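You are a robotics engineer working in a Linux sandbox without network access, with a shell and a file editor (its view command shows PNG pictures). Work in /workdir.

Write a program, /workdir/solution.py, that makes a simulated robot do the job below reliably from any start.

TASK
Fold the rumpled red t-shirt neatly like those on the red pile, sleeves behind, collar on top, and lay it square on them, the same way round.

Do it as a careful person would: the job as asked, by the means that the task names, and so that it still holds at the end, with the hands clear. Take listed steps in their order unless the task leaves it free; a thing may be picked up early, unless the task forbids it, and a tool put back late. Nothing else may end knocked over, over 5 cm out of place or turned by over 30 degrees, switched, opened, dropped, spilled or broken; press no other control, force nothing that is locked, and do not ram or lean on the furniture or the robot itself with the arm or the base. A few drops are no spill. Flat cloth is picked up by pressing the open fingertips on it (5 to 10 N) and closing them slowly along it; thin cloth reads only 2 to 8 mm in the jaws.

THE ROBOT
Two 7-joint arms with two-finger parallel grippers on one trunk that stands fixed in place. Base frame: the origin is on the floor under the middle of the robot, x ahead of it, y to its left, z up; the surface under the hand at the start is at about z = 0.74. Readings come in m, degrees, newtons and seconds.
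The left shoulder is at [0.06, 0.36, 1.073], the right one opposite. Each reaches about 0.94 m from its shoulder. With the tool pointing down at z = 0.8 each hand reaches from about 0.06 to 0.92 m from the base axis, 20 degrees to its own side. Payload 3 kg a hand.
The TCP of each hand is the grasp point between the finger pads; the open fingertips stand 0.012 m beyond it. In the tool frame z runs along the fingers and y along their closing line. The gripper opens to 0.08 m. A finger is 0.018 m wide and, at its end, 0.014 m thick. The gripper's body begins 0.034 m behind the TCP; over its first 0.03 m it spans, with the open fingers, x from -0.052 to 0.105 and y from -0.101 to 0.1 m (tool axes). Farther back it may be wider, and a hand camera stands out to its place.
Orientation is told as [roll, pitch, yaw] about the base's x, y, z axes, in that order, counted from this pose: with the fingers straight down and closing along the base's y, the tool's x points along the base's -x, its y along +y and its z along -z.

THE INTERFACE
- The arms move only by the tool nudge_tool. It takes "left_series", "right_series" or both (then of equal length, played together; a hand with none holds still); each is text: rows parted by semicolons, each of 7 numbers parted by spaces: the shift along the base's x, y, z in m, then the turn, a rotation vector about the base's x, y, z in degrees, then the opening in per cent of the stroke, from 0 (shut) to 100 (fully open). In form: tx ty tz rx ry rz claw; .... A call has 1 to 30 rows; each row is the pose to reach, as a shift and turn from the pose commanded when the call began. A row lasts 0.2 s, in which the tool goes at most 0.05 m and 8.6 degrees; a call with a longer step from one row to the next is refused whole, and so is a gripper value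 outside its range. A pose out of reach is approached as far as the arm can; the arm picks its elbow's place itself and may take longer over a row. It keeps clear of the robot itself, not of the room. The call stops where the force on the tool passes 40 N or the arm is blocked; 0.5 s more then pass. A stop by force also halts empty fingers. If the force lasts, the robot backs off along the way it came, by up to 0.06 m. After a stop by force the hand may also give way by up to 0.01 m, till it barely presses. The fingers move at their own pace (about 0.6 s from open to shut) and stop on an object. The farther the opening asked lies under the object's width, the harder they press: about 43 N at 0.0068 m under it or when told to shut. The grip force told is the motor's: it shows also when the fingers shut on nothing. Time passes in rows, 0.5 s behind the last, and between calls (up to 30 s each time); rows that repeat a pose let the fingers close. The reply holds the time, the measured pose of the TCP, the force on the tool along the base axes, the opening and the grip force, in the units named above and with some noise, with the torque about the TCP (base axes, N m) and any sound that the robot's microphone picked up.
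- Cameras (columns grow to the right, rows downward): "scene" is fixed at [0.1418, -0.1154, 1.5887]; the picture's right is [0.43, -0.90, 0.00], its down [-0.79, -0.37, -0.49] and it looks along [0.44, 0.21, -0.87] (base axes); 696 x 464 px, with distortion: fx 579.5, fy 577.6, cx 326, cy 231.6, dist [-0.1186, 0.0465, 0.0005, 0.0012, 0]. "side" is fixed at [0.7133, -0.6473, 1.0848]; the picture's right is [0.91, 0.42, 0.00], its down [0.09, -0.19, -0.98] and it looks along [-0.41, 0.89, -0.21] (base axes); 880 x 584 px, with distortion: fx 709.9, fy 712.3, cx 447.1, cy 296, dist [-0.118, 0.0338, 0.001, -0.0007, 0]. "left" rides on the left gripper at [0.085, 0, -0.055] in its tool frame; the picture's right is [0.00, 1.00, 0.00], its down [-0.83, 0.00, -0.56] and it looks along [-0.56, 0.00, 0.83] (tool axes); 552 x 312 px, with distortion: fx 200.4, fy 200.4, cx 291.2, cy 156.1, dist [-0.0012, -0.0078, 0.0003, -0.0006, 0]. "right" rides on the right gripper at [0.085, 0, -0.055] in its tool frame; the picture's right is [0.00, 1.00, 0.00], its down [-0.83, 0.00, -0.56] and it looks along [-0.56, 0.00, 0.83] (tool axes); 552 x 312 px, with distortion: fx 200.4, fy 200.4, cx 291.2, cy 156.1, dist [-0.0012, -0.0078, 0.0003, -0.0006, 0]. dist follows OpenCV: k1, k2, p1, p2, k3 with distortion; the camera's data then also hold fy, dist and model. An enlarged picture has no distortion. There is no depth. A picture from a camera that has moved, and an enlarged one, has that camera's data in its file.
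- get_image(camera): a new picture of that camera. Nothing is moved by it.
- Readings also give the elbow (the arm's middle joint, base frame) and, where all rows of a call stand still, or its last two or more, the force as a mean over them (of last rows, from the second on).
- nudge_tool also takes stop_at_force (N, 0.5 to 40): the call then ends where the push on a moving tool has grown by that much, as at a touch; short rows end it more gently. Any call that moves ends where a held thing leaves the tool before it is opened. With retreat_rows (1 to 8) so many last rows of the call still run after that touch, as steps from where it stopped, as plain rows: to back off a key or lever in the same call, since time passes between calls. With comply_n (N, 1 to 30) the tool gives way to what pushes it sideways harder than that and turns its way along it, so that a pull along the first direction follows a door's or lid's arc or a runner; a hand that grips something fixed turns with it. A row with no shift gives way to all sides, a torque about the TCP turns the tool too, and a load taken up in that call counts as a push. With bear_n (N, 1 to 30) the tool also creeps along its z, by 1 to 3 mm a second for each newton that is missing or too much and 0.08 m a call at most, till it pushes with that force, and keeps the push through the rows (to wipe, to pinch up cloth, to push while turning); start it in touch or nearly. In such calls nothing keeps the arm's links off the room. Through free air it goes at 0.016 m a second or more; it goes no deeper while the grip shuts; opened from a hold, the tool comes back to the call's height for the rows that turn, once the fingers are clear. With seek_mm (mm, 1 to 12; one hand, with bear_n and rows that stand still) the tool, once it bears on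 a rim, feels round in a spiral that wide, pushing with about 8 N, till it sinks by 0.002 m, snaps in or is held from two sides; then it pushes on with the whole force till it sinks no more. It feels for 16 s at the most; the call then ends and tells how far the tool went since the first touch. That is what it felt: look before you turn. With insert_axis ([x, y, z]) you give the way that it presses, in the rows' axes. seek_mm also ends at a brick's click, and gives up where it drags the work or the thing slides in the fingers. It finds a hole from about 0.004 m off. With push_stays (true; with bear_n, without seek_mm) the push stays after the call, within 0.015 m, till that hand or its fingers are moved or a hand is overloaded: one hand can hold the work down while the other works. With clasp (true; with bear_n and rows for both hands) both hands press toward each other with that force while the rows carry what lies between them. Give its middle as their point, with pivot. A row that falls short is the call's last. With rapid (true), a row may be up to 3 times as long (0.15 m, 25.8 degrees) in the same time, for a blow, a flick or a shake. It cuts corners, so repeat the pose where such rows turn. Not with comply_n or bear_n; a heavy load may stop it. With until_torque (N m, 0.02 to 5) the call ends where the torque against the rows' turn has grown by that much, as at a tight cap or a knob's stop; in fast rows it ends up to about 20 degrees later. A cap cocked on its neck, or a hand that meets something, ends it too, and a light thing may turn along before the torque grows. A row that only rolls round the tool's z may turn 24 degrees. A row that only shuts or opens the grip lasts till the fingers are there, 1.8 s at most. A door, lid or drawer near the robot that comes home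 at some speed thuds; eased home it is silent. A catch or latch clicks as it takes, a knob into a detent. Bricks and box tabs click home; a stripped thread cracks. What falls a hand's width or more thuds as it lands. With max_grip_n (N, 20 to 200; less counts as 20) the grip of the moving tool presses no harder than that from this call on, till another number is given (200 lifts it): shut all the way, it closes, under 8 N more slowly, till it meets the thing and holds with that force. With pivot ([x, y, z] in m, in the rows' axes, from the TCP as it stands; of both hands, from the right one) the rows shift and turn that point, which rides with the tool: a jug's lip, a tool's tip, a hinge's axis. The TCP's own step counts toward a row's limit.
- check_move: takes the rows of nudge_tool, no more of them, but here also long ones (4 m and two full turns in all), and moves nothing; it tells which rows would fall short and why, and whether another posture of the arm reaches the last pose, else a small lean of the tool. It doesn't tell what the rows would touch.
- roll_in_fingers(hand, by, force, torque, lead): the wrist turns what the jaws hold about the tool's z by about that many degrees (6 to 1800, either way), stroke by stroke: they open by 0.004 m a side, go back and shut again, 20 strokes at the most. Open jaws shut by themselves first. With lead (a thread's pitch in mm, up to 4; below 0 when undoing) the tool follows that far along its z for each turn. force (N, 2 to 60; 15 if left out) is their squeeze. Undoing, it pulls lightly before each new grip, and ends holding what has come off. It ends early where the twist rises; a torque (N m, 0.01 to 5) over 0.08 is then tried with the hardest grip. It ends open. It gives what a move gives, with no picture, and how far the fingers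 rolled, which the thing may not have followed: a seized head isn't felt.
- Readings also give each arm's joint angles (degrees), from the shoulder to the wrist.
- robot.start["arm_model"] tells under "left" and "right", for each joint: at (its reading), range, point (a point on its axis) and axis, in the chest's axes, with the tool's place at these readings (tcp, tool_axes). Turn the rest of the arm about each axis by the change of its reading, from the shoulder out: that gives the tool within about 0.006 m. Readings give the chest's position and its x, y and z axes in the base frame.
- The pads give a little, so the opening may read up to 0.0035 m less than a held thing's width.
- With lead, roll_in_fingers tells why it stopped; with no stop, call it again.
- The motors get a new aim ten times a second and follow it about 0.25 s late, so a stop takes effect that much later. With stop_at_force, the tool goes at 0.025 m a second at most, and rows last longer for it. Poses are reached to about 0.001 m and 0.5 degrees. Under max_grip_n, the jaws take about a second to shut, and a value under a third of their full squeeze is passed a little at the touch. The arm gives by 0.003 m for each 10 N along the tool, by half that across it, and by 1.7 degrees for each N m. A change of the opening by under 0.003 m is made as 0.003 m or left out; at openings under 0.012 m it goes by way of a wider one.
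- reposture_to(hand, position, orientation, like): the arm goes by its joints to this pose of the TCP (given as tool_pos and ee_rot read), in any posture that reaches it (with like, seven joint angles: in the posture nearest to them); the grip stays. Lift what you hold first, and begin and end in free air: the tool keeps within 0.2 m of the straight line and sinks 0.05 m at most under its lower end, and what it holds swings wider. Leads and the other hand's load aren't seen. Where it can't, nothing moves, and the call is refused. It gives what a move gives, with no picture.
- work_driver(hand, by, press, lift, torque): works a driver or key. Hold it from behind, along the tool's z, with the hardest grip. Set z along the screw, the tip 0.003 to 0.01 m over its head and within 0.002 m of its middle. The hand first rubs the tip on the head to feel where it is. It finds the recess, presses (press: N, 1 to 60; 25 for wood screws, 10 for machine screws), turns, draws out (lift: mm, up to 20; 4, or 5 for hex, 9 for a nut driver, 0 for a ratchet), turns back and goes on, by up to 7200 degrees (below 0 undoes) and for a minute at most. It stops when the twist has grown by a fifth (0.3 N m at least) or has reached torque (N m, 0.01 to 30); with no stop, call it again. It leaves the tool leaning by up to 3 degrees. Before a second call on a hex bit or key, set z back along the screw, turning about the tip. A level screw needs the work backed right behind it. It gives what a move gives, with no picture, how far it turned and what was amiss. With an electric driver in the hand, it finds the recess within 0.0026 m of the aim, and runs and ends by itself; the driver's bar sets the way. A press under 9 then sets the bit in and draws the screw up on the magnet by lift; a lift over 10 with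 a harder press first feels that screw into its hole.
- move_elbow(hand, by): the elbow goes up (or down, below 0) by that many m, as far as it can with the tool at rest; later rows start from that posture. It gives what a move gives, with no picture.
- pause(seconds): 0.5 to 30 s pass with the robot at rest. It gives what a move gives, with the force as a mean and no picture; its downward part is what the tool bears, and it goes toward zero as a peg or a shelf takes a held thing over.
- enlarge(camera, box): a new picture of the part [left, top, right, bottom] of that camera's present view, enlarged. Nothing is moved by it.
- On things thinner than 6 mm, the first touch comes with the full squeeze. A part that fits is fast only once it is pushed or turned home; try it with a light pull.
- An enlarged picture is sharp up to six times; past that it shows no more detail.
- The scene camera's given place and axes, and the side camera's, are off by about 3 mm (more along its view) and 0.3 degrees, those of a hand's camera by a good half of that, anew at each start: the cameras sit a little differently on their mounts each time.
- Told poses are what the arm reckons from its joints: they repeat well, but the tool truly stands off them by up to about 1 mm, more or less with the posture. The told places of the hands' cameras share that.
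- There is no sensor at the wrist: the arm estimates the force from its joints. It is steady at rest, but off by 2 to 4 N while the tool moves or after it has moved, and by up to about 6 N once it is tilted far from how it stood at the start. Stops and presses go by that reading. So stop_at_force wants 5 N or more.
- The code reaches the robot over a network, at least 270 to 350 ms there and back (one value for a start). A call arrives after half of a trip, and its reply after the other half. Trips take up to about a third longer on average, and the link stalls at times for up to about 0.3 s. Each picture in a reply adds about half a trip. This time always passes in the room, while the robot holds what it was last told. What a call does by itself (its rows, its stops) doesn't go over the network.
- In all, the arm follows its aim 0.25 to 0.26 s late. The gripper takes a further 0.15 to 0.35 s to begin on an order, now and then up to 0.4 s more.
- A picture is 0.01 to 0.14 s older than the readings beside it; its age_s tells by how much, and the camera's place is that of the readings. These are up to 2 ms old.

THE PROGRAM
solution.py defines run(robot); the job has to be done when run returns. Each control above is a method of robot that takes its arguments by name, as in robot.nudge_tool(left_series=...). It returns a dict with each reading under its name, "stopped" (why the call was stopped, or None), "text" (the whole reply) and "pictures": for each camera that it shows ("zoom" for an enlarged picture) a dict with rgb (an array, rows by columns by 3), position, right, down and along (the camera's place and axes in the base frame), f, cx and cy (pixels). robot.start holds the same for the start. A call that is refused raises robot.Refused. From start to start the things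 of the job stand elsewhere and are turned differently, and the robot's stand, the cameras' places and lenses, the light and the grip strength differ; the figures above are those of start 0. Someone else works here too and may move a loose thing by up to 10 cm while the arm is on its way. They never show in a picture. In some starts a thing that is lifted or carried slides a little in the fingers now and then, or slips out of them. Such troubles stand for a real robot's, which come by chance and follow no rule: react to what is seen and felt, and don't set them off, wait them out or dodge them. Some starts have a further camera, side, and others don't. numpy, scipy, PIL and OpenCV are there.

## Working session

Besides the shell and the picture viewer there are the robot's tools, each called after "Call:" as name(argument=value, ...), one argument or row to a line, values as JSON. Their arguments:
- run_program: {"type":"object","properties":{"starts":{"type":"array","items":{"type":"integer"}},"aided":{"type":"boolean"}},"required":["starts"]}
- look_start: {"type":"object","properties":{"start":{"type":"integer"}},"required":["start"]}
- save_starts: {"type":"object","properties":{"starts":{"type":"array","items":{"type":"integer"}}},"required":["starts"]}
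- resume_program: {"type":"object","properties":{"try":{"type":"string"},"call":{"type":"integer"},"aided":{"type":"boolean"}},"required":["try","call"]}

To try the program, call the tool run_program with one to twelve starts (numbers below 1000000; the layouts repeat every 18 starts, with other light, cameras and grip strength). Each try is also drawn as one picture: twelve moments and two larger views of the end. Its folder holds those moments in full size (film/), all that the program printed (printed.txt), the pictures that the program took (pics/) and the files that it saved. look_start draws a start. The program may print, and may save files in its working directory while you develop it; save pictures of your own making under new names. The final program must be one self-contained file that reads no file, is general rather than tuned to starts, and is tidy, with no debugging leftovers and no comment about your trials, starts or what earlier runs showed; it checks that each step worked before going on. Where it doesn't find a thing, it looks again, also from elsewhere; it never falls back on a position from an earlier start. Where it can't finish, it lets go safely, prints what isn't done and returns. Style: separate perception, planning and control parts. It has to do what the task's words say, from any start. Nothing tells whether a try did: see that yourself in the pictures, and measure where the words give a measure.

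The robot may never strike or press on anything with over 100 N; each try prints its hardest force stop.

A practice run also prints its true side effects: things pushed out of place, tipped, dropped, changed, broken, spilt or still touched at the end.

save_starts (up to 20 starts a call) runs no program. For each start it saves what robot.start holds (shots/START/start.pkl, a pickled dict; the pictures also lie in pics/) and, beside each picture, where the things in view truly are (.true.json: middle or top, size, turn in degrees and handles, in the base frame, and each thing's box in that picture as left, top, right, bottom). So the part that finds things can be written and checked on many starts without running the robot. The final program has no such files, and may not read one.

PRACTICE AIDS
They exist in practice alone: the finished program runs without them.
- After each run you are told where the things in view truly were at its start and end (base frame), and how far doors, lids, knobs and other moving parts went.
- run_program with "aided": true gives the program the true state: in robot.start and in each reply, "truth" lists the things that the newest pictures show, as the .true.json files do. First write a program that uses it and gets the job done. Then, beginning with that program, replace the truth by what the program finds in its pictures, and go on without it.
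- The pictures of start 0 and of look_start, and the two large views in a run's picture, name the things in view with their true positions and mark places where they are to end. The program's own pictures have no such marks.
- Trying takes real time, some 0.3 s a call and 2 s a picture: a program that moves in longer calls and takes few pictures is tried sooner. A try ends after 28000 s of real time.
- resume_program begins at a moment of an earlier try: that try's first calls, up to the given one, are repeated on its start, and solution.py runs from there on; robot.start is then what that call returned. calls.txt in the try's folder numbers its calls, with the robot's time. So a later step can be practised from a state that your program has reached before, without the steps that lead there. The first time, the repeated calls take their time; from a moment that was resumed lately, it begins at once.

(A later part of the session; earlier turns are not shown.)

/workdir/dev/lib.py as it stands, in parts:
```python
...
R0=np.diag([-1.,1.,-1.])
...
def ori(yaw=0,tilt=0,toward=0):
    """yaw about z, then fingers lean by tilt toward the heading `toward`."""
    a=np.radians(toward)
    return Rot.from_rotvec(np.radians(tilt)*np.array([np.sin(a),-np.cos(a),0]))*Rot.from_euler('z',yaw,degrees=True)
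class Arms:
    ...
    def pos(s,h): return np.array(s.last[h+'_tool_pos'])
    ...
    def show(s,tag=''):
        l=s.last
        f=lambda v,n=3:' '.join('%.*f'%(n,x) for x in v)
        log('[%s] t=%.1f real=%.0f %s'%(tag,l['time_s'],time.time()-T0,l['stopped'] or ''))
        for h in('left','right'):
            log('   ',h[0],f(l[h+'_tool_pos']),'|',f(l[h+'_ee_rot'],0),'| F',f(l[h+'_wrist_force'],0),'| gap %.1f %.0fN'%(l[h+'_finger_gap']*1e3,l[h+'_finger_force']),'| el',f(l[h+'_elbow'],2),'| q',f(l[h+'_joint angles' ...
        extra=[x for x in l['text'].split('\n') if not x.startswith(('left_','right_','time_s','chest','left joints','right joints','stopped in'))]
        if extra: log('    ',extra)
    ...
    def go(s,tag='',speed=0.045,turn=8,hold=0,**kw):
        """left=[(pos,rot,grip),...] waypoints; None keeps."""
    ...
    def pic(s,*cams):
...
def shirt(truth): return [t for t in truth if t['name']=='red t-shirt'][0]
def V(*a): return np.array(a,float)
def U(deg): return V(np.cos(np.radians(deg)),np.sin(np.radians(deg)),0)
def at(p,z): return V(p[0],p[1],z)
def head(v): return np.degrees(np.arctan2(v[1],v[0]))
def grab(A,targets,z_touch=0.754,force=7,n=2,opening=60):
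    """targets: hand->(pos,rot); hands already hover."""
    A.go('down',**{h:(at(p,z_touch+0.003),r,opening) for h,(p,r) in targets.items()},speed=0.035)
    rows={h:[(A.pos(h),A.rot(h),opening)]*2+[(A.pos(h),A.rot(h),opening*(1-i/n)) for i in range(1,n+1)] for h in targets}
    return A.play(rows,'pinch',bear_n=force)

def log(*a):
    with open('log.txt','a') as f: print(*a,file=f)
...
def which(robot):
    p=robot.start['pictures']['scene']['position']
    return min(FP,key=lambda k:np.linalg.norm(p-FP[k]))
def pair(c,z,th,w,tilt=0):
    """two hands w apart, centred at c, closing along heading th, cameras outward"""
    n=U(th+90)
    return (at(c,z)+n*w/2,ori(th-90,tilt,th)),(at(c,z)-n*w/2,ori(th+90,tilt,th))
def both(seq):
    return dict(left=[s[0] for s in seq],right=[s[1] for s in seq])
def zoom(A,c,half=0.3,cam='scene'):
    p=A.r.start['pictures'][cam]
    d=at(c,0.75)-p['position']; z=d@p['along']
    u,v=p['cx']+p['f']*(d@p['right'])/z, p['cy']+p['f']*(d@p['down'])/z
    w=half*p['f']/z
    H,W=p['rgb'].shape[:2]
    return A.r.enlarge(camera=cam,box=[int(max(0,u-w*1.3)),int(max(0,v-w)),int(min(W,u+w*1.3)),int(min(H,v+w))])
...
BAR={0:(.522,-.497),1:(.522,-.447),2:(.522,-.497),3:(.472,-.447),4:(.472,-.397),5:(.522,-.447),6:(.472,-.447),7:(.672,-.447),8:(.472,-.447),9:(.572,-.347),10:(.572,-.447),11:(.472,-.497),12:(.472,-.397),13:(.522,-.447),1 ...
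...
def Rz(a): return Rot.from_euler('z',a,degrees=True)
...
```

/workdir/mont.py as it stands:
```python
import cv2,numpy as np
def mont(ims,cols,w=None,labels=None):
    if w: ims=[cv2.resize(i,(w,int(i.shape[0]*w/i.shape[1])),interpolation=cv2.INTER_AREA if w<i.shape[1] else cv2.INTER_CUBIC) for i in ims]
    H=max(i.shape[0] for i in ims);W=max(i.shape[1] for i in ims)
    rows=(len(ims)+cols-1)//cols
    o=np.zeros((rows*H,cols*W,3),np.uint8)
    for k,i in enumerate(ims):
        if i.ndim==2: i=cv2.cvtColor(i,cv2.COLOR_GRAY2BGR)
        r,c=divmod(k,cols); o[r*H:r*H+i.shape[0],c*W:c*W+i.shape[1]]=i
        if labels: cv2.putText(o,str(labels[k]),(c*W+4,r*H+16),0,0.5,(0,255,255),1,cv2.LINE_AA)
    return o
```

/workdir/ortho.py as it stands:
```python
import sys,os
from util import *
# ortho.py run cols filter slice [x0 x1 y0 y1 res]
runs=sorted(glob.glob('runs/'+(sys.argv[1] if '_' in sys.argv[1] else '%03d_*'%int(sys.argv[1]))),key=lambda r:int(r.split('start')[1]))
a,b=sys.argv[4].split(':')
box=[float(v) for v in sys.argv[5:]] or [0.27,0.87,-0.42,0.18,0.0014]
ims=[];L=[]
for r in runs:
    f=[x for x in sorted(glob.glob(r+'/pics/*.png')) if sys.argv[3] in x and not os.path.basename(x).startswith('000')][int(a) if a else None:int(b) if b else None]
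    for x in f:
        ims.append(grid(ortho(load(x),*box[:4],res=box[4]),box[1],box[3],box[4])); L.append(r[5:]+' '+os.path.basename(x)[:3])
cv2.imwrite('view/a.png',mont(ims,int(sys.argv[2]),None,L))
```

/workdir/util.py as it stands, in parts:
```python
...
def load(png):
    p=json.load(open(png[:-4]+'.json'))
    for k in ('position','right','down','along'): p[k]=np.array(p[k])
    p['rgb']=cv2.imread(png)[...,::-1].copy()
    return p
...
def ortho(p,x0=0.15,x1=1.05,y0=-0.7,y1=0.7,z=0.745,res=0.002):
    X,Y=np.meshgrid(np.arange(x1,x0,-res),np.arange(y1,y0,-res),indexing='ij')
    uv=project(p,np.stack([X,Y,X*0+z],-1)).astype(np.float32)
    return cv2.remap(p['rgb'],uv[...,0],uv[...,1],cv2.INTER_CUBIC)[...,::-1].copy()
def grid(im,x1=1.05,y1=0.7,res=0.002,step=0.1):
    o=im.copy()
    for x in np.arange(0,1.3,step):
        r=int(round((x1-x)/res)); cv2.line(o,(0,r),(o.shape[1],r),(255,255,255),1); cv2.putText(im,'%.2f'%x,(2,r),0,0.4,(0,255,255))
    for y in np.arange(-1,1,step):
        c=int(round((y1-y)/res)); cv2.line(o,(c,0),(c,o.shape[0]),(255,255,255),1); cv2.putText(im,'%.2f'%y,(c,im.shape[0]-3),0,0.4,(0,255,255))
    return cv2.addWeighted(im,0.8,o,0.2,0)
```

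View /workdir/view/a.png

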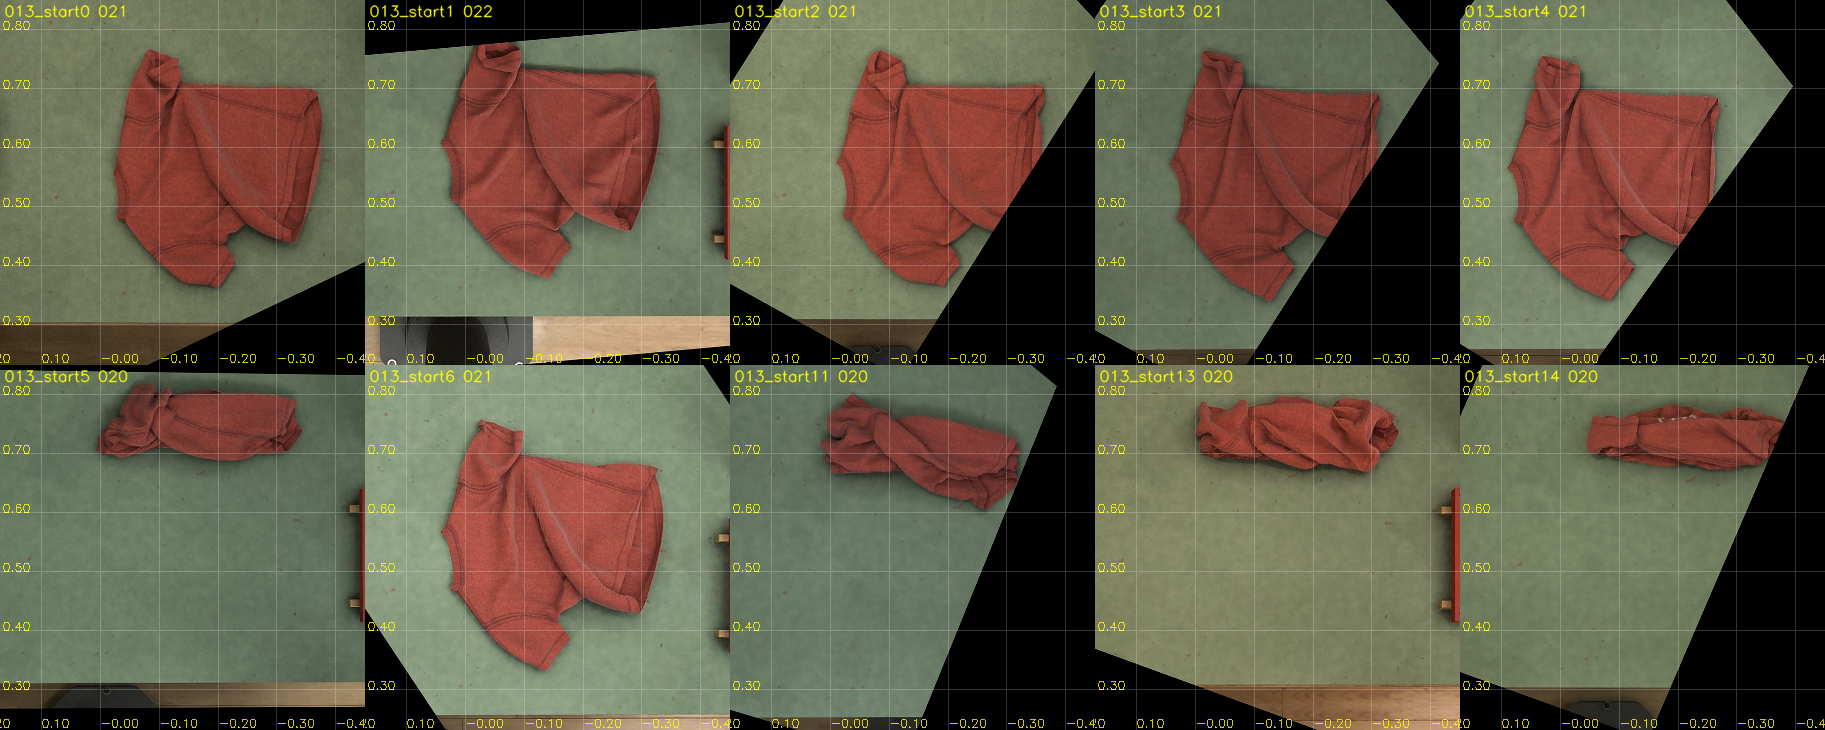

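```bash
cd /workdir; grep -h -A3 -E '^\[(pinch|stretch|lay)' runs/013_start4/log.txt | cut -c1-130 | grep -v '^--'; grep -h 'reach' runs/013_start5/log.txt | cut -c1-160; for s in 0 1 2 3 4 6; do grep -A2 '^\[stretch' runs/013_start$s/log.txt | cut -c1-62 | tr '\n' ' '; echo; done; python3 - <<'EOF'
from util import *
F=[sorted(glob.glob(f'runs/013_start{s}/pics/*side.png')) for s in (1,4,6,0)]
ims=[cv2.imread(f[-1]) for f in F if len(f)>1][:2]
ims+= [cv2.imread(f) for f in sorted(glob.glob('runs/013_start4/pics/*.png')) if ('left' in f or 'right' in f) and '000_' not in f]
cv2.imwrite('view/a.png',mont(ims,2,760))
print([cv2.imread(f).shape for f in glob.glob('runs/013_start*/pics/*zoom.png')][:3])
EOF
```

```text
[pinch] t=7.9 real=52 
    l 0.420 0.330 1.000 | 0 0 -90 | F -1 1 0 | gap 36.0 0N | el -0.01 0.39 1.39 | q 12 -28 -7 158 -5 50 -82
    r 0.393 0.046 0.754 | 0 -0 21 | F 1 -1 8 | gap 2.6 29N | el 0.24 -0.20 1.30 | q 38 32 10 130 -17 19 42
[overS] t=11.1 real=96 
[pinch] t=15.2 real=162 
    l 0.561 0.192 0.755 | 0 0 -179 | F -3 1 7 | gap 2.4 32N | el 0.28 0.28 1.30 | q 22 32 -3 129 5 19 -164
    r 0.393 0.046 0.754 | 0 -0 21 | F 0 -2 8 | gap 2.6 29N | el 0.24 -0.20 1.30 | q 38 32 10 130 -17 19 42
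[lift] t=19.0 real=224 
[stretch] t=20.8 real=245 
    l 0.305 0.032 1.270 | 0 0 -90 | F -1 -1 -0 | gap 2.4 32N | el -0.02 0.38 1.39 | q 30 -27 17 115 8 91 -45
    r 0.305 -0.268 1.220 | 0 0 90 | F 1 -1 2 | gap 2.6 29N | el -0.11 -0.47 1.33 | q 31 -54 -6 141 -5 93 -63
   TRUTH [[0.307, -0.243, 1.185], [0.245, -0.251, 0.995], [0.339, -0.074, 0.845], [0.3, 0.038, 1.251]] neck [0.293, 0.049, 1.025] 
[lay] t=27.8 real=337 
    l 0.735 0.027 0.762 | -0 0 -90 | F -1 1 1 | gap 2.4 33N | el 0.35 0.24 1.15 | q 20 62 8 68 -10 51 -59
    r 0.647 -0.260 0.762 | -0 -0 90 | F 1 -0 2 | gap 2.6 29N | el 0.31 -0.28 1.27 | q 22 39 -12 115 16 28 -92
[release] t=30.4 real=369 
     ['left hand out of reach, approached as far as the arm can: row 13 (row 13: the arm is stretched; short by 0.036 m and 5.0 degrees)']
     ['left hand out of reach, approached as far as the arm can: row 1 (row 1: the arm is stretched; short by 0.036 m and 5.0 degrees)']
     ['left hand out of reach, approached as far as the arm can: row 1 (row 1: the arm is stretched; short by 0.022 m and 4.0 degrees)']
     ['left hand out of reach, approached as far as the arm can: row 6 (row 6: the arm is stretched; short by 0.006 m and 0.0 degrees)']
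[stretch] t=22.3 real=263      l 0.355 -0.067 1.269 | 0 -0 -90 | F -2 -1 -0 | gap 2.3 43N     r 0.355 -0.367 1.219 | 0 0 90 | F 0 3 0 | gap 2.3 42N | el 
[stretch] t=25.6 real=268      l 0.354 -0.018 1.271 | -0 -0 -90 | F -1 0 0 | gap 2.5 23N      r 0.355 -0.317 1.220 | -0 -0 90 | F 1 2 -0 | gap 2.8 15N | 
[stretch] t=19.9 real=209      l 0.356 -0.068 1.269 | 0 -0 -90 | F 0 -2 2 | gap 2.3 44N |     r 0.356 -0.367 1.220 | 0 -0 90 | F -2 1 -2 | gap 2.5 38N | 
[stretch] t=20.3 real=248      l 0.305 -0.018 1.270 | -0 0 -90 | F -2 -0 -1 | gap 2.3 41N     r 0.305 -0.317 1.220 | 0 0 90 | F 2 1 0 | gap 2.4 37N | el 
[stretch] t=20.8 real=245      l 0.305 0.032 1.270 | 0 0 -90 | F -1 -1 -0 | gap 2.4 32N |     r 0.305 -0.268 1.220 | 0 0 90 | F 1 -1 2 | gap 2.6 29N | e 
[stretch] t=20.3 real=247      l 0.305 -0.017 1.270 | -0 0 -90 | F 0 -2 -1 | gap 2.2 38N      r 0.305 -0.317 1.221 | -0 0 90 | F -1 1 -2 | gap 2.6 34N | 
[(460, 696, 3), (460, 696, 3), (460, 696, 3)]
```

View /workdir/view/a.png

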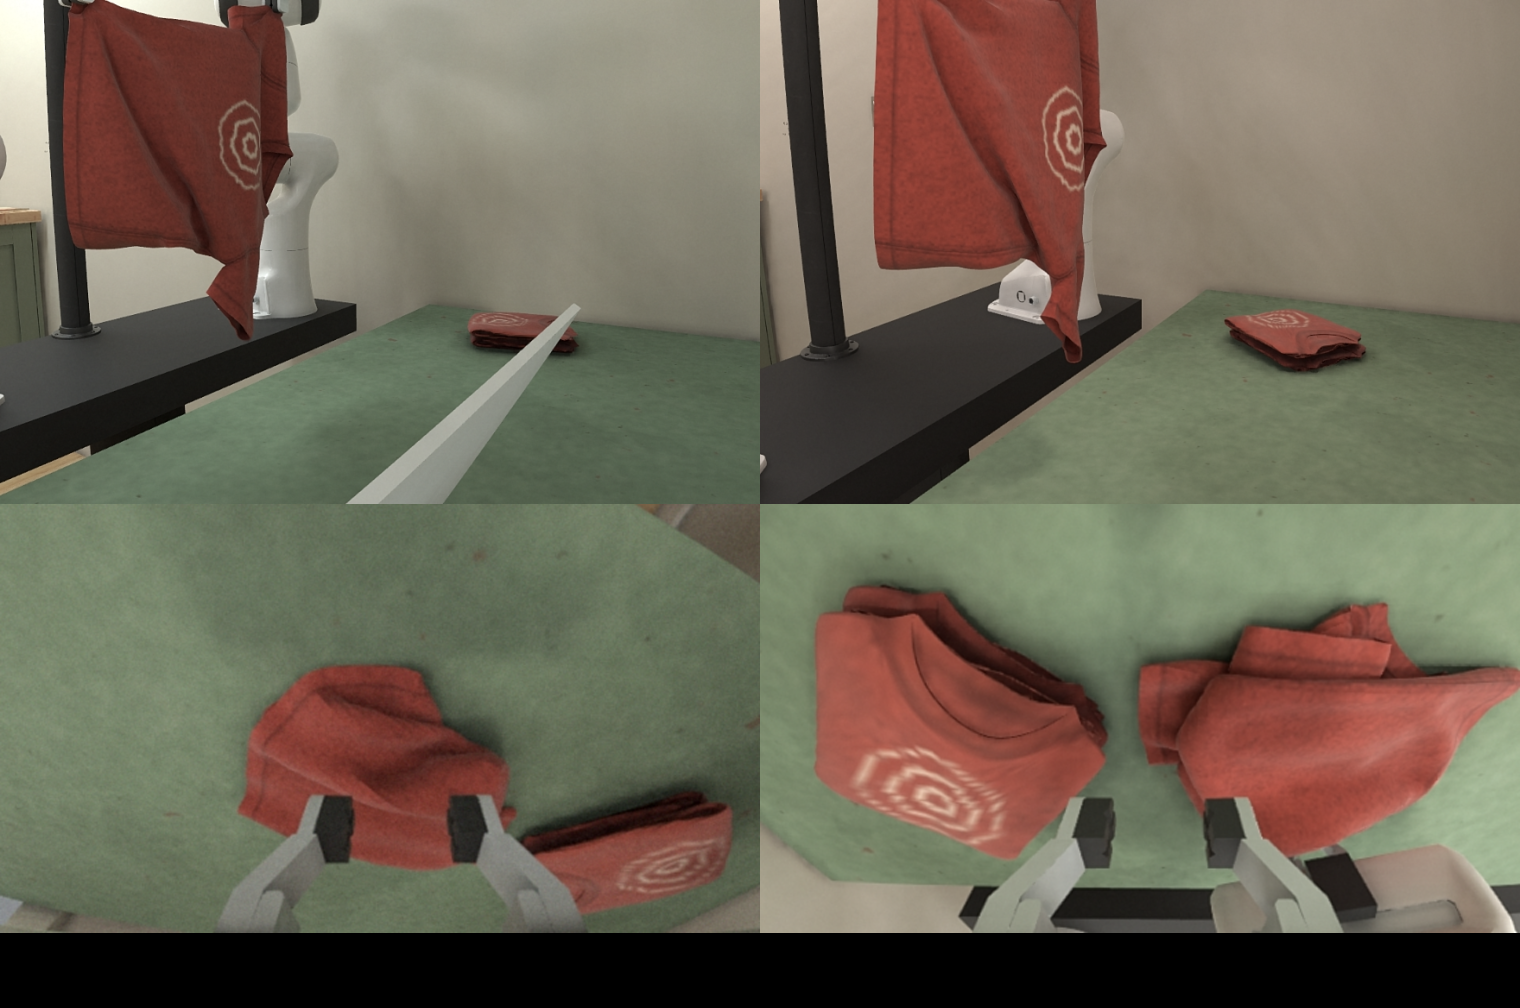

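```bash
cd /workdir; cat >> dev/lib.py <<'EOF'
def survey(A,c,h='right'):
    s=1 if h=='right' else -1
    r=ori(90*s,20,-90*s)
    cam=V(c[0],c[1],1.30)
    p=cam-r.apply(R0@V(0.085,0,-0.055))
    o='left' if h=='right' else 'right'
    A.go('survey',**{h:(p,r,100),o:((0.42,0.42*s,1.10),ori(-90*s),45)},speed=0.049)
    return A.r.enlarge(camera=h,box=[151,0,431,215])['pictures']['zoom']
EOF
cat > dev/e11.py <<'EOF'
def run(robot):
    A=Arms(robot); k=which(robot)
    t=shirt(robot.start['truth'])
    a,b,_,c=np.array(t['own_corners'])
    rot=head(b-a)+12.6; R=Rz(rot)
    x0=BAR[k][0]-0.217; yc=BAR[k][1]+0.32
    dz,w={0:(0.09,0.29),1:(0.12,0.28),2:(0.15,0.27),3:(0.12,0.255),4:(0.12,0.30),6:(0.05,0.32),11:(0.18,0.25),9:(0.12,0.28)}[k]
    survey(A,t['centre'])
    pa=a+R.apply([-0.030,-0.027,0])+0.008*U(-45+rot)+0.009*U(45+rot); ra=ori(45+rot)
    ps=c+R.apply([0.010,0.015,0])+0.006*U(-65+rot)+0.011*U(208+rot); rs=ori(-155+rot)
    A.go('overA',right=[(at(pa,0.86),ra,45)])
    grab(A,{'right':(pa,ra)},n=1,opening=45)
    A.go('overS',left=[(at(ps,0.86),rs,40)])
    grab(A,{'left':(ps,rs)},n=1,opening=40)
    X=x0+0.02
    def P(d,z,w,f=0,tilt=0):
        return (V(X+d,yc+0.11,z),ori(-90,tilt,0)),(V(X+d-f*dz,yc+0.11-w,z-dz*(1-f)),ori(90,tilt,0))
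    m=A.pos('left'),A.pos('right')
    A.go('lift',**both([((m[0]+V(0,0.02,0.12),),(m[1]+V(0,-0.01,0.06),)),P(0,1.22,w-0.03)]))
    A.go('stretch',**both([P(0,1.22,w)]),stop_at_force=6)
    A.pic('side')
    A.go('lay',**both([P(0,1.17,w),P(0.03,1.12,w,0.1),P(0.36,0.80,w,0.85,20),P(0.43,0.765,w,1,20)]),speed=0.03)
    A.go('release',**{h:[(None,None,20),(A.pos(h)+V(0.02,0,0),),(A.pos(h)+V(0.0,0,0.07),)] for h in('left','right')},speed=0.02)
    survey(A,(x0+0.26,yc-0.03))
    A.pic('right')
EOF
cat dev/lib.py dev/e11.py > solution.py
```

```text
(no output)
```

Call:
run_program(
  starts=[0,1,2,3,4,6,11,9],
  aided=true,
)

```text
start 0: the program ran to its end; ended at 46 s after 16 calls; force stops 0; side effects: none; picture: runs/014_start0/film.png
truly, at the start (base frame, m): red t-shirt middle [0.508, -0.002, 0.756], its own corners (two of the hem, then the upper outer ends) [[0.432, -0.047, 0.742], [0.603, -0.126, 0.752], [0.59, -0.022, 0.749], [0.538, 0.106, 0.741]], the middle of its top edge [0.59, -0.051, 0.747], 36% lying open; folded red t-shirt middle [0.606, 0.269, 0.77], turned -88.0 degrees; folded red t-shirt middle [0.612, 0.274, 0.75], turned -90.0 degrees; red clamp bar middle [0.522, -0.497, 0.758], turned 0.0 degrees; bar rest middle [0.522, -0.525, 0.746], turned -90.0 degrees
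truly, at the end (base frame, m): red t-shirt middle [0.576, -0.171, 0.747], its own corners (two of the hem, then the upper outer ends) [[0.662, -0.324, 0.744], [0.479, -0.303, 0.766], [0.384, -0.139, 0.741], [0.777, -0.071, 0.745]], the middle of its top edge [0.553, -0.009, 0.743], 84% lying open; folded red t-shirt middle [0.606, 0.269, 0.77], turned -88.0 degrees; folded red t-shirt middle [0.612, 0.274, 0.75], turned -90.0 degrees

start 1: the program ran to its end; ended at 36 s after 16 calls; force stops 0; side effects: none; picture: runs/014_start1/film.png
truly, at the start (base frame, m): red t-shirt middle [0.604, 0.049, 0.756], its own corners (two of the hem, then the upper outer ends) [[0.549, -0.022, 0.742], [0.738, -0.031, 0.752], [0.688, 0.061, 0.749], [0.591, 0.16, 0.741]], the middle of its top edge [0.698, 0.033, 0.747], 36% lying open; folded red t-shirt middle [0.585, 0.383, 0.77], turned -72.0 degrees; red clamp bar middle [0.522, -0.447, 0.758], turned 0.0 degrees; folded red t-shirt middle [0.588, 0.394, 0.75], turned -74.0 degrees; bar rest middle [0.522, -0.475, 0.746], turned -90.0 degrees; cork strip middle [0.522, -0.503, 0.755], turned 0.0 degrees
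truly, at the end (base frame, m): red t-shirt middle [0.571, -0.111, 0.75], its own corners (two of the hem, then the upper outer ends) [[0.636, -0.279, 0.744], [0.442, -0.26, 0.756], [0.428, -0.034, 0.741], [0.762, -0.017, 0.752]], the middle of its top edge [0.553, 0.005, 0.742], 75% lying open; folded red t-shirt middle [0.585, 0.383, 0.77], turned -72.0 degrees; folded red t-shirt middle [0.588, 0.394, 0.75], turned -74.0 degrees

start 2: the program ran to its end; ended at 44 s after 16 calls; force stops 0; side effects: none; picture: runs/014_start2/film.png
truly, at the start (base frame, m): red t-shirt middle [0.566, -0.026, 0.756], its own corners (two of the hem, then the upper outer ends) [[0.521, -0.103, 0.742], [0.709, -0.089, 0.752], [0.648, -0.004, 0.749], [0.54, 0.083, 0.741]], the middle of its top edge [0.662, -0.03, 0.747], 36% lying open; folded red t-shirt middle [0.608, 0.283, 0.77], turned -114.0 degrees; folded red t-shirt middle [0.611, 0.285, 0.75], turned -116.0 degrees; red clamp bar middle [0.522, -0.497, 0.758], turned 0.0 degrees; bar rest middle [0.522, -0.525, 0.746], turned -90.0 degrees; cork strip middle [0.522, -0.553, 0.755], turned 0.0 degrees
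truly, at the end (base frame, m): red t-shirt middle [0.561, -0.158, 0.75], its own corners (two of the hem, then the upper outer ends) [[0.604, -0.31, 0.745], [0.422, -0.259, 0.763], [0.383, -0.109, 0.742], [0.756, -0.062, 0.754]], the middle of its top edge [0.539, -0.049, 0.745], 68% lying open; folded red t-shirt middle [0.608, 0.283, 0.77], turned -114.0 degrees; folded red t-shirt middle [0.611, 0.285, 0.75], turned -116.0 degrees

start 3: the program ran to its end; ended at 41 s after 16 calls; force stops 0; side effects: none; picture: runs/014_start3/film.png
truly, at the start (base frame, m): red t-shirt middle [0.498, -0.024, 0.756], its own corners (two of the hem, then the upper outer ends) [[0.416, -0.06, 0.742], [0.577, -0.159, 0.752], [0.577, -0.053, 0.749], [0.54, 0.08, 0.741]], the middle of its top edge [0.573, -0.083, 0.747], 36% lying open; folded red t-shirt middle [0.416, 0.387, 0.77], turned -91.0 degrees; folded red t-shirt middle [0.422, 0.392, 0.75], turned -93.0 degrees; red clamp bar middle [0.472, -0.447, 0.758], turned 0.0 degrees; bar rest middle [0.472, -0.475, 0.746], turned -90.0 degrees; cork strip middle [0.472, -0.503, 0.755], turned 0.0 degrees
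truly, at the end (base frame, m): red t-shirt middle [0.514, -0.091, 0.751], its own corners (two of the hem, then the upper outer ends) [[0.585, -0.24, 0.743], [0.396, -0.201, 0.763], [0.382, -0.026, 0.741], [0.706, -0.015, 0.751]], the middle of its top edge [0.5, -0.014, 0.742], 67% lying open; folded red t-shirt middle [0.416, 0.387, 0.77], turned -91.0 degrees; folded red t-shirt middle [0.422, 0.392, 0.75], turned -93.0 degrees

start 4: the program ran to its end; ended at 39 s after 16 calls; force stops 0; side effects: none; picture: runs/014_start4/film.png
truly, at the start (base frame, m): red t-shirt middle [0.504, 0.09, 0.756], its own corners (two of the hem, then the upper outer ends) [[0.42, 0.062, 0.742], [0.571, -0.052, 0.752], [0.581, 0.053, 0.749], [0.556, 0.189, 0.741]], the middle of its top edge [0.574, 0.025, 0.747], 36% lying open; folded red t-shirt middle [0.507, 0.34, 0.77], turned -127.0 degrees; folded red t-shirt middle [0.507, 0.344, 0.75], turned -130.0 degrees; red clamp bar middle [0.472, -0.397, 0.758], turned 0.0 degrees; bar rest middle [0.472, -0.425, 0.746], turned -90.0 degrees; cork strip middle [0.472, -0.453, 0.755], turned 0.0 degrees
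truly, at the end (base frame, m): red t-shirt middle [0.521, -0.081, 0.75], its own corners (two of the hem, then the upper outer ends) [[0.577, -0.253, 0.744], [0.397, -0.216, 0.764], [0.372, -0.024, 0.741], [0.714, 0.027, 0.748]], the middle of its top edge [0.488, 0.052, 0.742], 72% lying open; folded red t-shirt middle [0.507, 0.34, 0.77], turned -127.0 degrees; folded red t-shirt middle [0.507, 0.344, 0.75], turned -130.0 degrees

start 6: the program ran to its end; ended at 40 s after 16 calls; force stops 0; side effects: none; picture: runs/014_start6/film.png
truly, at the start (base frame, m): red t-shirt middle [0.509, -0.001, 0.756], its own corners (two of the hem, then the upper outer ends) [[0.451, -0.068, 0.742], [0.639, -0.089, 0.752], [0.593, 0.006, 0.749], [0.503, 0.111, 0.741]], the middle of its top edge [0.602, -0.022, 0.747], 37% lying open; folded red t-shirt middle [0.554, 0.352, 0.77], turned -59.0 degrees; folded red t-shirt middle [0.554, 0.358, 0.75], turned -61.0 degrees; red clamp bar middle [0.472, -0.447, 0.758], turned 0.0 degrees; bar rest middle [0.472, -0.475, 0.746], turned -90.0 degrees; cork strip middle [0.472, -0.503, 0.755], turned 0.0 degrees
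truly, at the end (base frame, m): red t-shirt middle [0.55, -0.148, 0.748], its own corners (two of the hem, then the upper outer ends) [[0.658, -0.295, 0.744], [0.469, -0.333, 0.747], [0.351, -0.141, 0.741], [0.708, -0.003, 0.751]], the middle of its top edge [0.506, -0.002, 0.742], 81% lying open; folded red t-shirt middle [0.554, 0.352, 0.77], turned -59.0 degrees; folded red t-shirt middle [0.554, 0.358, 0.75], turned -61.0 degrees

start 11: the program ran to its end; ended at 32 s after 16 calls; force stops 0; side effects: none; picture: runs/014_start11/film.png
truly, at the start (base frame, m): red t-shirt middle [0.505, 0.039, 0.756], its own corners (two of the hem, then the upper outer ends) [[0.441, -0.023, 0.742], [0.626, -0.06, 0.752], [0.589, 0.039, 0.749], [0.508, 0.151, 0.741]], the middle of its top edge [0.596, 0.01, 0.747], 37% lying open; red clamp bar middle [0.472, -0.497, 0.758], turned 0.0 degrees; folded red t-shirt middle [0.489, 0.362, 0.77], turned -101.0 degrees; bar rest middle [0.472, -0.525, 0.746], turned -90.0 degrees; folded red t-shirt middle [0.493, 0.365, 0.75], turned -103.0 degrees; cork strip middle [0.472, -0.553, 0.755], turned 0.0 degrees
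truly, at the end (base frame, m): red t-shirt middle [0.303, -0.149, 0.767], its own corners (two of the hem, then the upper outer ends) [[0.23, -0.283, 0.725], [0.247, -0.262, 0.725], [0.298, -0.077, 0.742], [0.367, -0.089, 0.78]], the middle of its top edge [0.315, -0.052, 0.741], 28% lying open; folded red t-shirt middle [0.489, 0.362, 0.77], turned -101.0 degrees; folded red t-shirt middle [0.493, 0.365, 0.75], turned -103.0 degrees

start 9: the program ran to its end; ended at 36 s after 16 calls; force stops 0; side effects: none; picture: runs/014_start9/film.png
truly, at the start (base frame, m): red t-shirt middle [0.552, 0.112, 0.756], its own corners (two of the hem, then the upper outer ends) [[0.492, 0.047, 0.742], [0.679, 0.021, 0.752], [0.637, 0.117, 0.749], [0.549, 0.224, 0.741]], the middle of its top edge [0.645, 0.089, 0.747], 36% lying open; folded red t-shirt middle [0.653, 0.43, 0.77], turned -60.0 degrees; folded red t-shirt middle [0.654, 0.437, 0.75], turned -63.0 degrees; red clamp bar middle [0.572, -0.347, 0.758], turned 0.0 degrees; bar rest middle [0.572, -0.375, 0.746], turned -90.0 degrees; cork strip middle [0.572, -0.403, 0.755], turned 0.0 degrees
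truly, at the end (base frame, m): red t-shirt middle [0.618, -0.01, 0.748], its own corners (two of the hem, then the upper outer ends) [[0.693, -0.181, 0.744], [0.503, -0.151, 0.767], [0.426, 0.036, 0.741], [0.81, 0.08, 0.747]], the middle of its top edge [0.606, 0.15, 0.742], 83% lying open; folded red t-shirt middle [0.653, 0.43, 0.77], turned -60.0 degrees; folded red t-shirt middle [0.654, 0.437, 0.75], turned -63.0 degrees
```

```bash
cd /workdir; python3 ortho.py 14 4 zoom -1: 0.23 0.88 -0.45 0.17 0.0014; grep -c reach runs/014*/log.txt
```

```text
runs/014_start0/log.txt:0
runs/014_start1/log.txt:1
runs/014_start11/log.txt:1
runs/014_start2/log.txt:0
runs/014_start3/log.txt:0
runs/014_start4/log.txt:1
runs/014_start6/log.txt:0
runs/014_start9/log.txt:1
```

View /workdir/view/a.png

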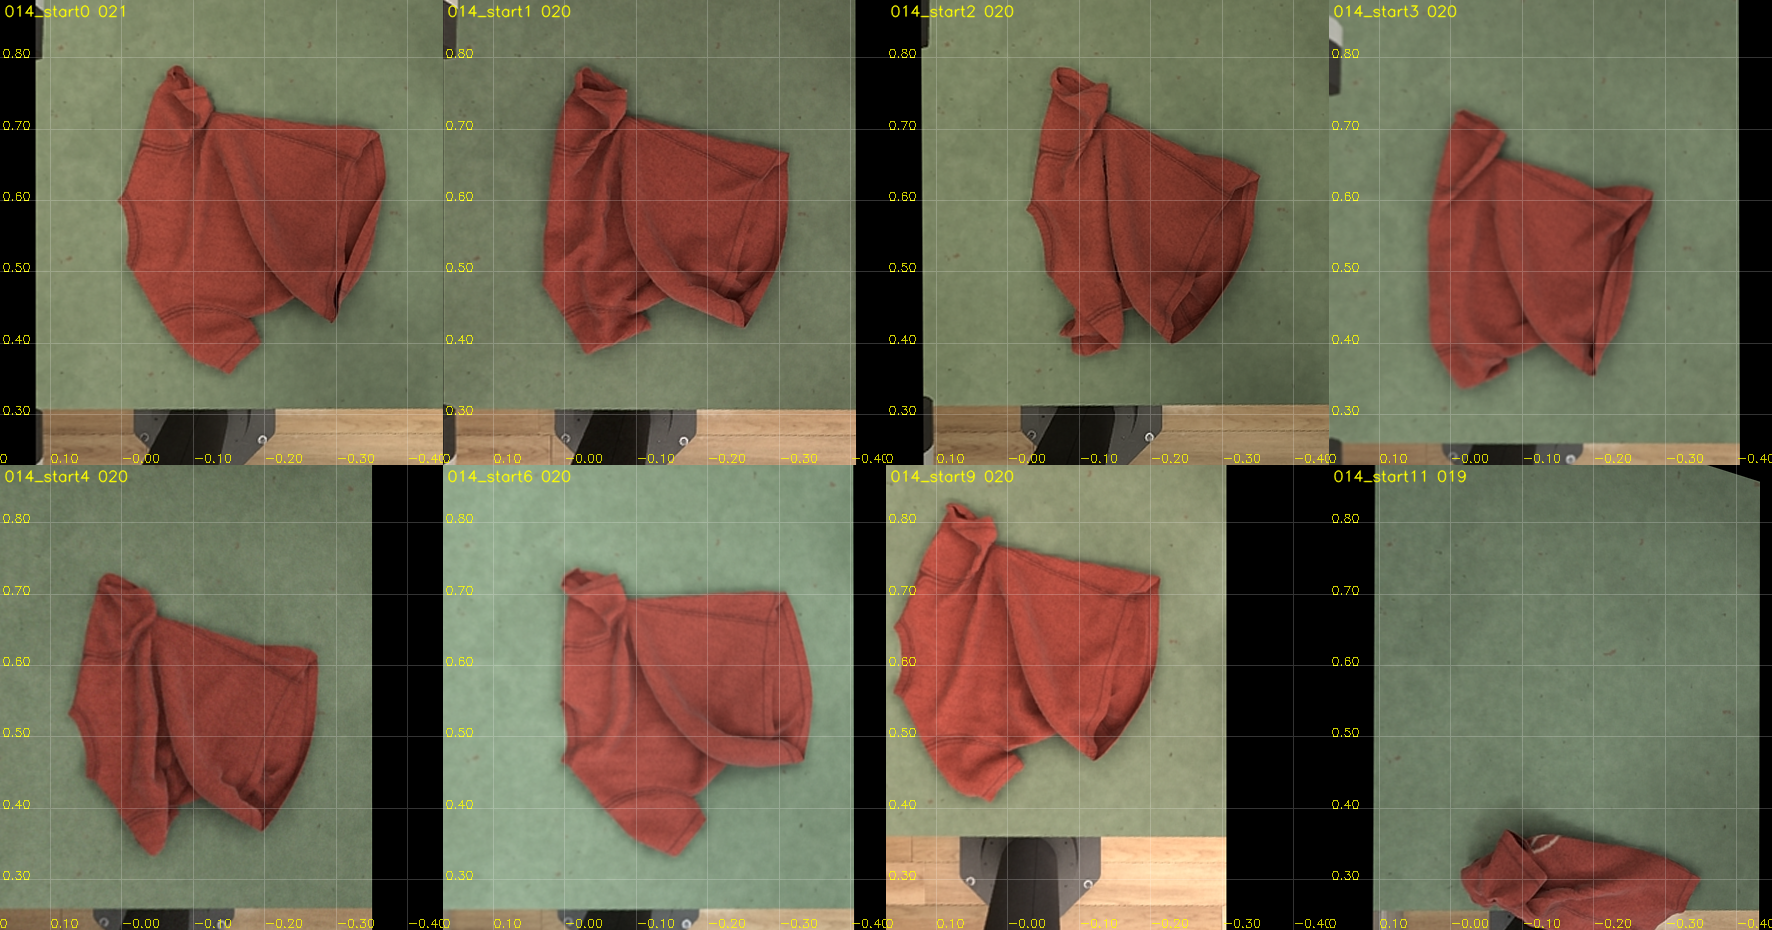

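```bash
cd /workdir; grep -h reach runs/014*/log.txt | cut -c1-170; tail -4 runs/013_start6/calls.txt; python3 - <<'EOF'
from util import *
ims=[]
for r in ('013_start6','013_start1'):
    f=sorted(glob.glob(f'runs/{r}/pics/*zoom.png'))[-1]
    ims.append(grid(ortho(load(f),0.30,0.80,-0.35,0.08,res=0.00055),0.80,0.08,0.00055,0.05))
cv2.imwrite('view/a.png',mont(ims,2))
EOF
```

```text
     ['right hand out of reach, approached as far as the arm can: row 11 (row 11: the arm is stretched; short by 0.036 m and 7.0 degrees)']
     ['right hand out of reach, approached as far as the arm can: row 4 (row 4: joint 2, 4 at its end (1 is at the shoulder); short by 0.018 m and 0.0 degrees)']
     ['right hand out of reach, approached as far as the arm can: row 12 (row 12: the arm is stretched; short by 0.026 m and 6.0 degrees)']
     ['right hand out of reach, approached as far as the arm can: row 10 (row 10: the arm is stretched; short by 0.012 m and 3.0 degrees)']
14 30.3 s nudge_tool
15 34.4 s nudge_tool
16 34.7 s enlarge
17 35.2 s get_image
```

View /workdir/view/a.png

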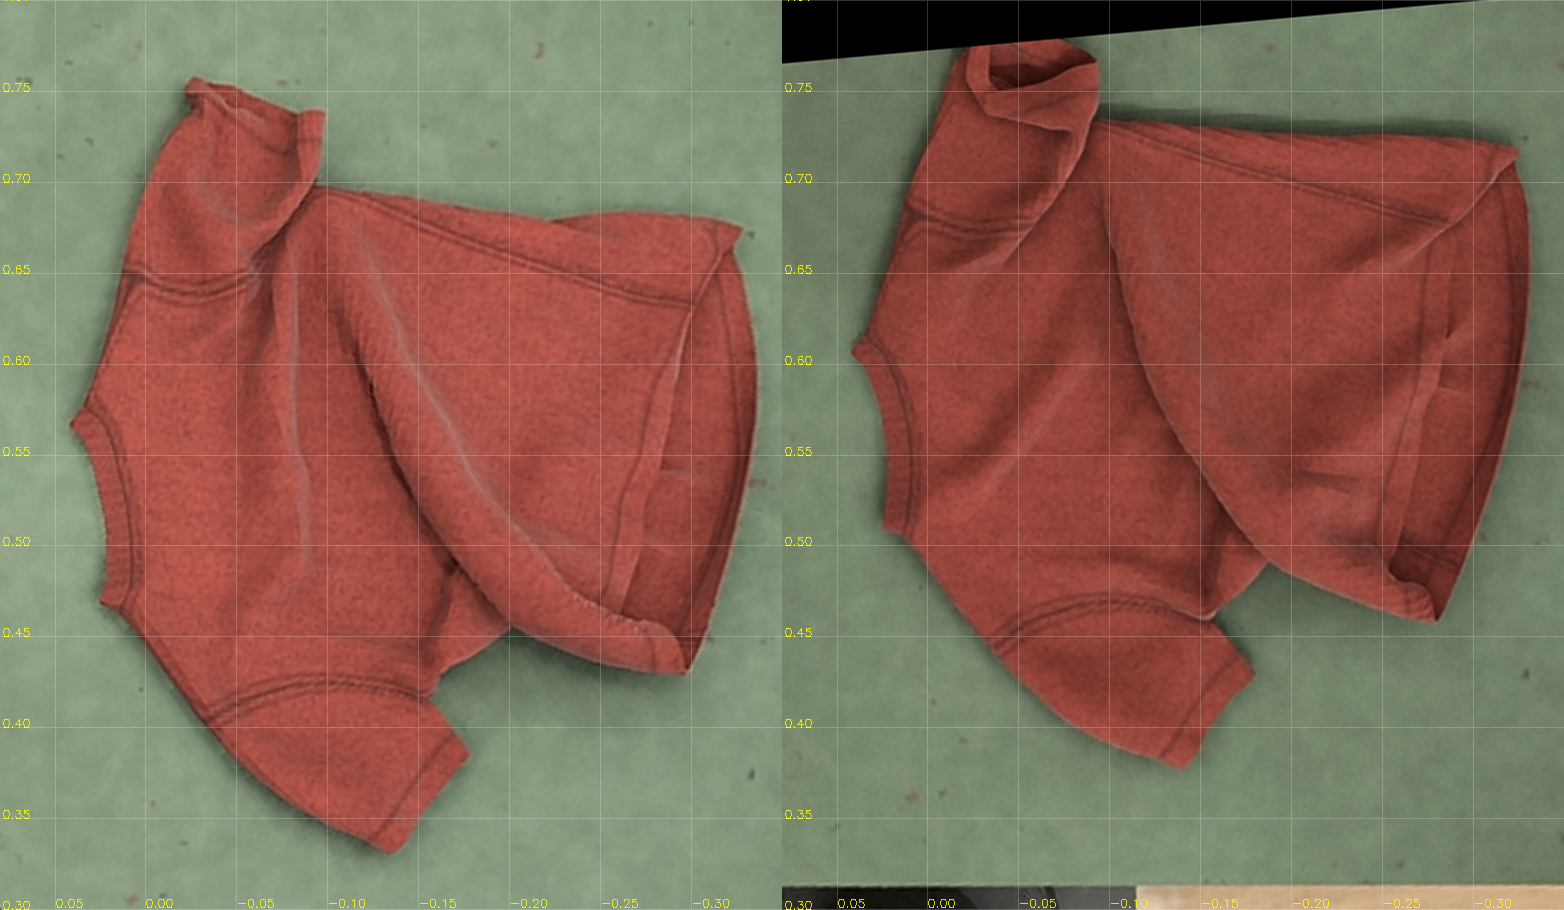

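```bash
cd /workdir; cat > dev/e12.py <<'EOF'
def run(robot):
    A=Arms(robot); A.show('start')
    pl=V(0.648,0.012,0)-0.006*U(73); rl=ori(-197)
    pr=V(0.405,-0.032,0)-0.006*U(126); rr=ori(36)
    A.go('over',left=[(at(pl,0.84),rl,45)],right=[(at(pr,0.84),rr,45)],speed=0.049)
    grab(A,{'left':(pl,rl),'right':(pr,rr)},n=1,opening=45)
    y=-0.12; w=0.235
    m=A.pos('left'),A.pos('right')
    X=0.70
    A.go('lift',**both([((m[0]+V(0,-0.02,0.12),),(m[1]+V(0.02,-0.05,0.12),)),pair(V(0.58,y,0),1.10,-20,w-0.02),pair(V(X,y,0),1.14,0,w)]),hold=3)
    A.go('stretch',**both([pair(V(X,y,0),1.14,0,w+0.02)]),stop_at_force=5)
    w=A.pos('left')[1]-A.pos('right')[1]-0.006
    A.pic('side')
    A.go('lay',**both([pair(V(X,y,0),1.10,0,w),pair(V(X-0.04,y,0),1.04,0,w),pair(V(X-0.29,y,0),0.80,0,w),pair(V(X-0.37,y,0),0.762,0,w)]),speed=0.03)
    A.go('release',**{h:[(None,None,15),(A.pos(h)+V(-0.03,0,-0.003),),(A.pos(h)+V(-0.03,0,0.07),)] for h in('left','right')},speed=0.02)
    survey(A,(0.52,y))
    A.pic('side')
EOF
cat dev/lib.py dev/e12.py > solution.py
cat > last.py <<'EOF'
import sys
from util import *
# last.py run cols [box]: all zooms as ortho, others raw
run=sys.argv[1]; box=[float(v) for v in sys.argv[3:]] or [0.25,0.80,-0.40,0.15,0.0009]
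ims=[]
for f in sorted(glob.glob('runs/%03d_*/pics/*.png'%int(run))):
    if '/000_' in f: continue
    if 'zoom' in f: ims.append(grid(ortho(load(f),*box[:4],res=box[4]),box[1],box[3],box[4],0.05))
    else:
        i=cv2.imread(f); w=int((box[3]-box[2])/box[4]); ims.append(cv2.resize(i,(w,i.shape[0]*w//i.shape[1]),interpolation=cv2.INTER_AREA))
cv2.imwrite('view/a.png',mont(ims,int(sys.argv[2])))
EOF
cat > lg.sh <<'EOF'
#!/bin/bash
# brief log: lg.sh rundir pattern
awk -v P="$2" '/^\[/{show=($0~P); if(show) printf "\n%s",$1" "$2; next} /reach|meet/{printf "\n   !! %s",substr($0,1,170); next} show&&/^    [lr] /{split($0,a,"|"); printf " |%s %s %s",substr(a[1],4),a[3],a[4]}' $1/log.txt; echo
EOF
chmod +x lg.sh
```

```text
(no output)
```

Call:
resume_program(
  try="013_start6",
  call=15,
  aided=true,
)

```text
start 6: the program ran to its end; ended at 70 s after 11 calls; force stops 0; side effects: none; picture: runs/015_start6/film.png
truly, at the start (base frame, m): red t-shirt middle [0.509, -0.001, 0.756], its own corners (two of the hem, then the upper outer ends) [[0.451, -0.068, 0.742], [0.639, -0.089, 0.752], [0.593, 0.006, 0.749], [0.503, 0.111, 0.741]], the middle of its top edge [0.602, -0.022, 0.747], 37% lying open; folded red t-shirt middle [0.554, 0.352, 0.77], turned -59.0 degrees; folded red t-shirt middle [0.554, 0.358, 0.75], turned -61.0 degrees; red clamp bar middle [0.472, -0.447, 0.758], turned 0.0 degrees; bar rest middle [0.472, -0.475, 0.746], turned -90.0 degrees; cork strip middle [0.472, -0.503, 0.755], turned 0.0 degrees
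truly, at the end (base frame, m): red t-shirt middle [0.456, -0.123, 0.744], its own corners (two of the hem, then the upper outer ends) [[0.656, 0.007, 0.747], [0.651, -0.266, 0.742], [0.375, -0.296, 0.741], [0.374, 0.062, 0.741]], the middle of its top edge [0.281, -0.126, 0.742], 94% lying open; folded red t-shirt middle [0.554, 0.352, 0.77], turned -59.0 degrees; folded red t-shirt middle [0.554, 0.358, 0.75], turned -61.0 degrees
```

```bash
cd /workdir; ./lg.sh runs/015_start6 'pinch|stretch|lay'; python3 last.py 15 3
```

```text
[pinch] t=43.9 | l 0.647 0.005 0.754   F -2 -1 7   gap 2.2 39N  | r 0.409 -0.036 0.754   F -1 -1 8   gap 2.2 39N 
[stretch] t=50.9 | l 0.700 0.007 1.140   F 0 -2 -0   gap 2.2 39N  | r 0.701 -0.247 1.140   F -0 -0 -1   gap 2.2 39N 
[lay] t=56.2 | l 0.330 0.006 0.761   F 1 -1 0   gap 2.2 39N  | r 0.330 -0.244 0.762   F 0 0 -2   gap 2.2 39N 
```

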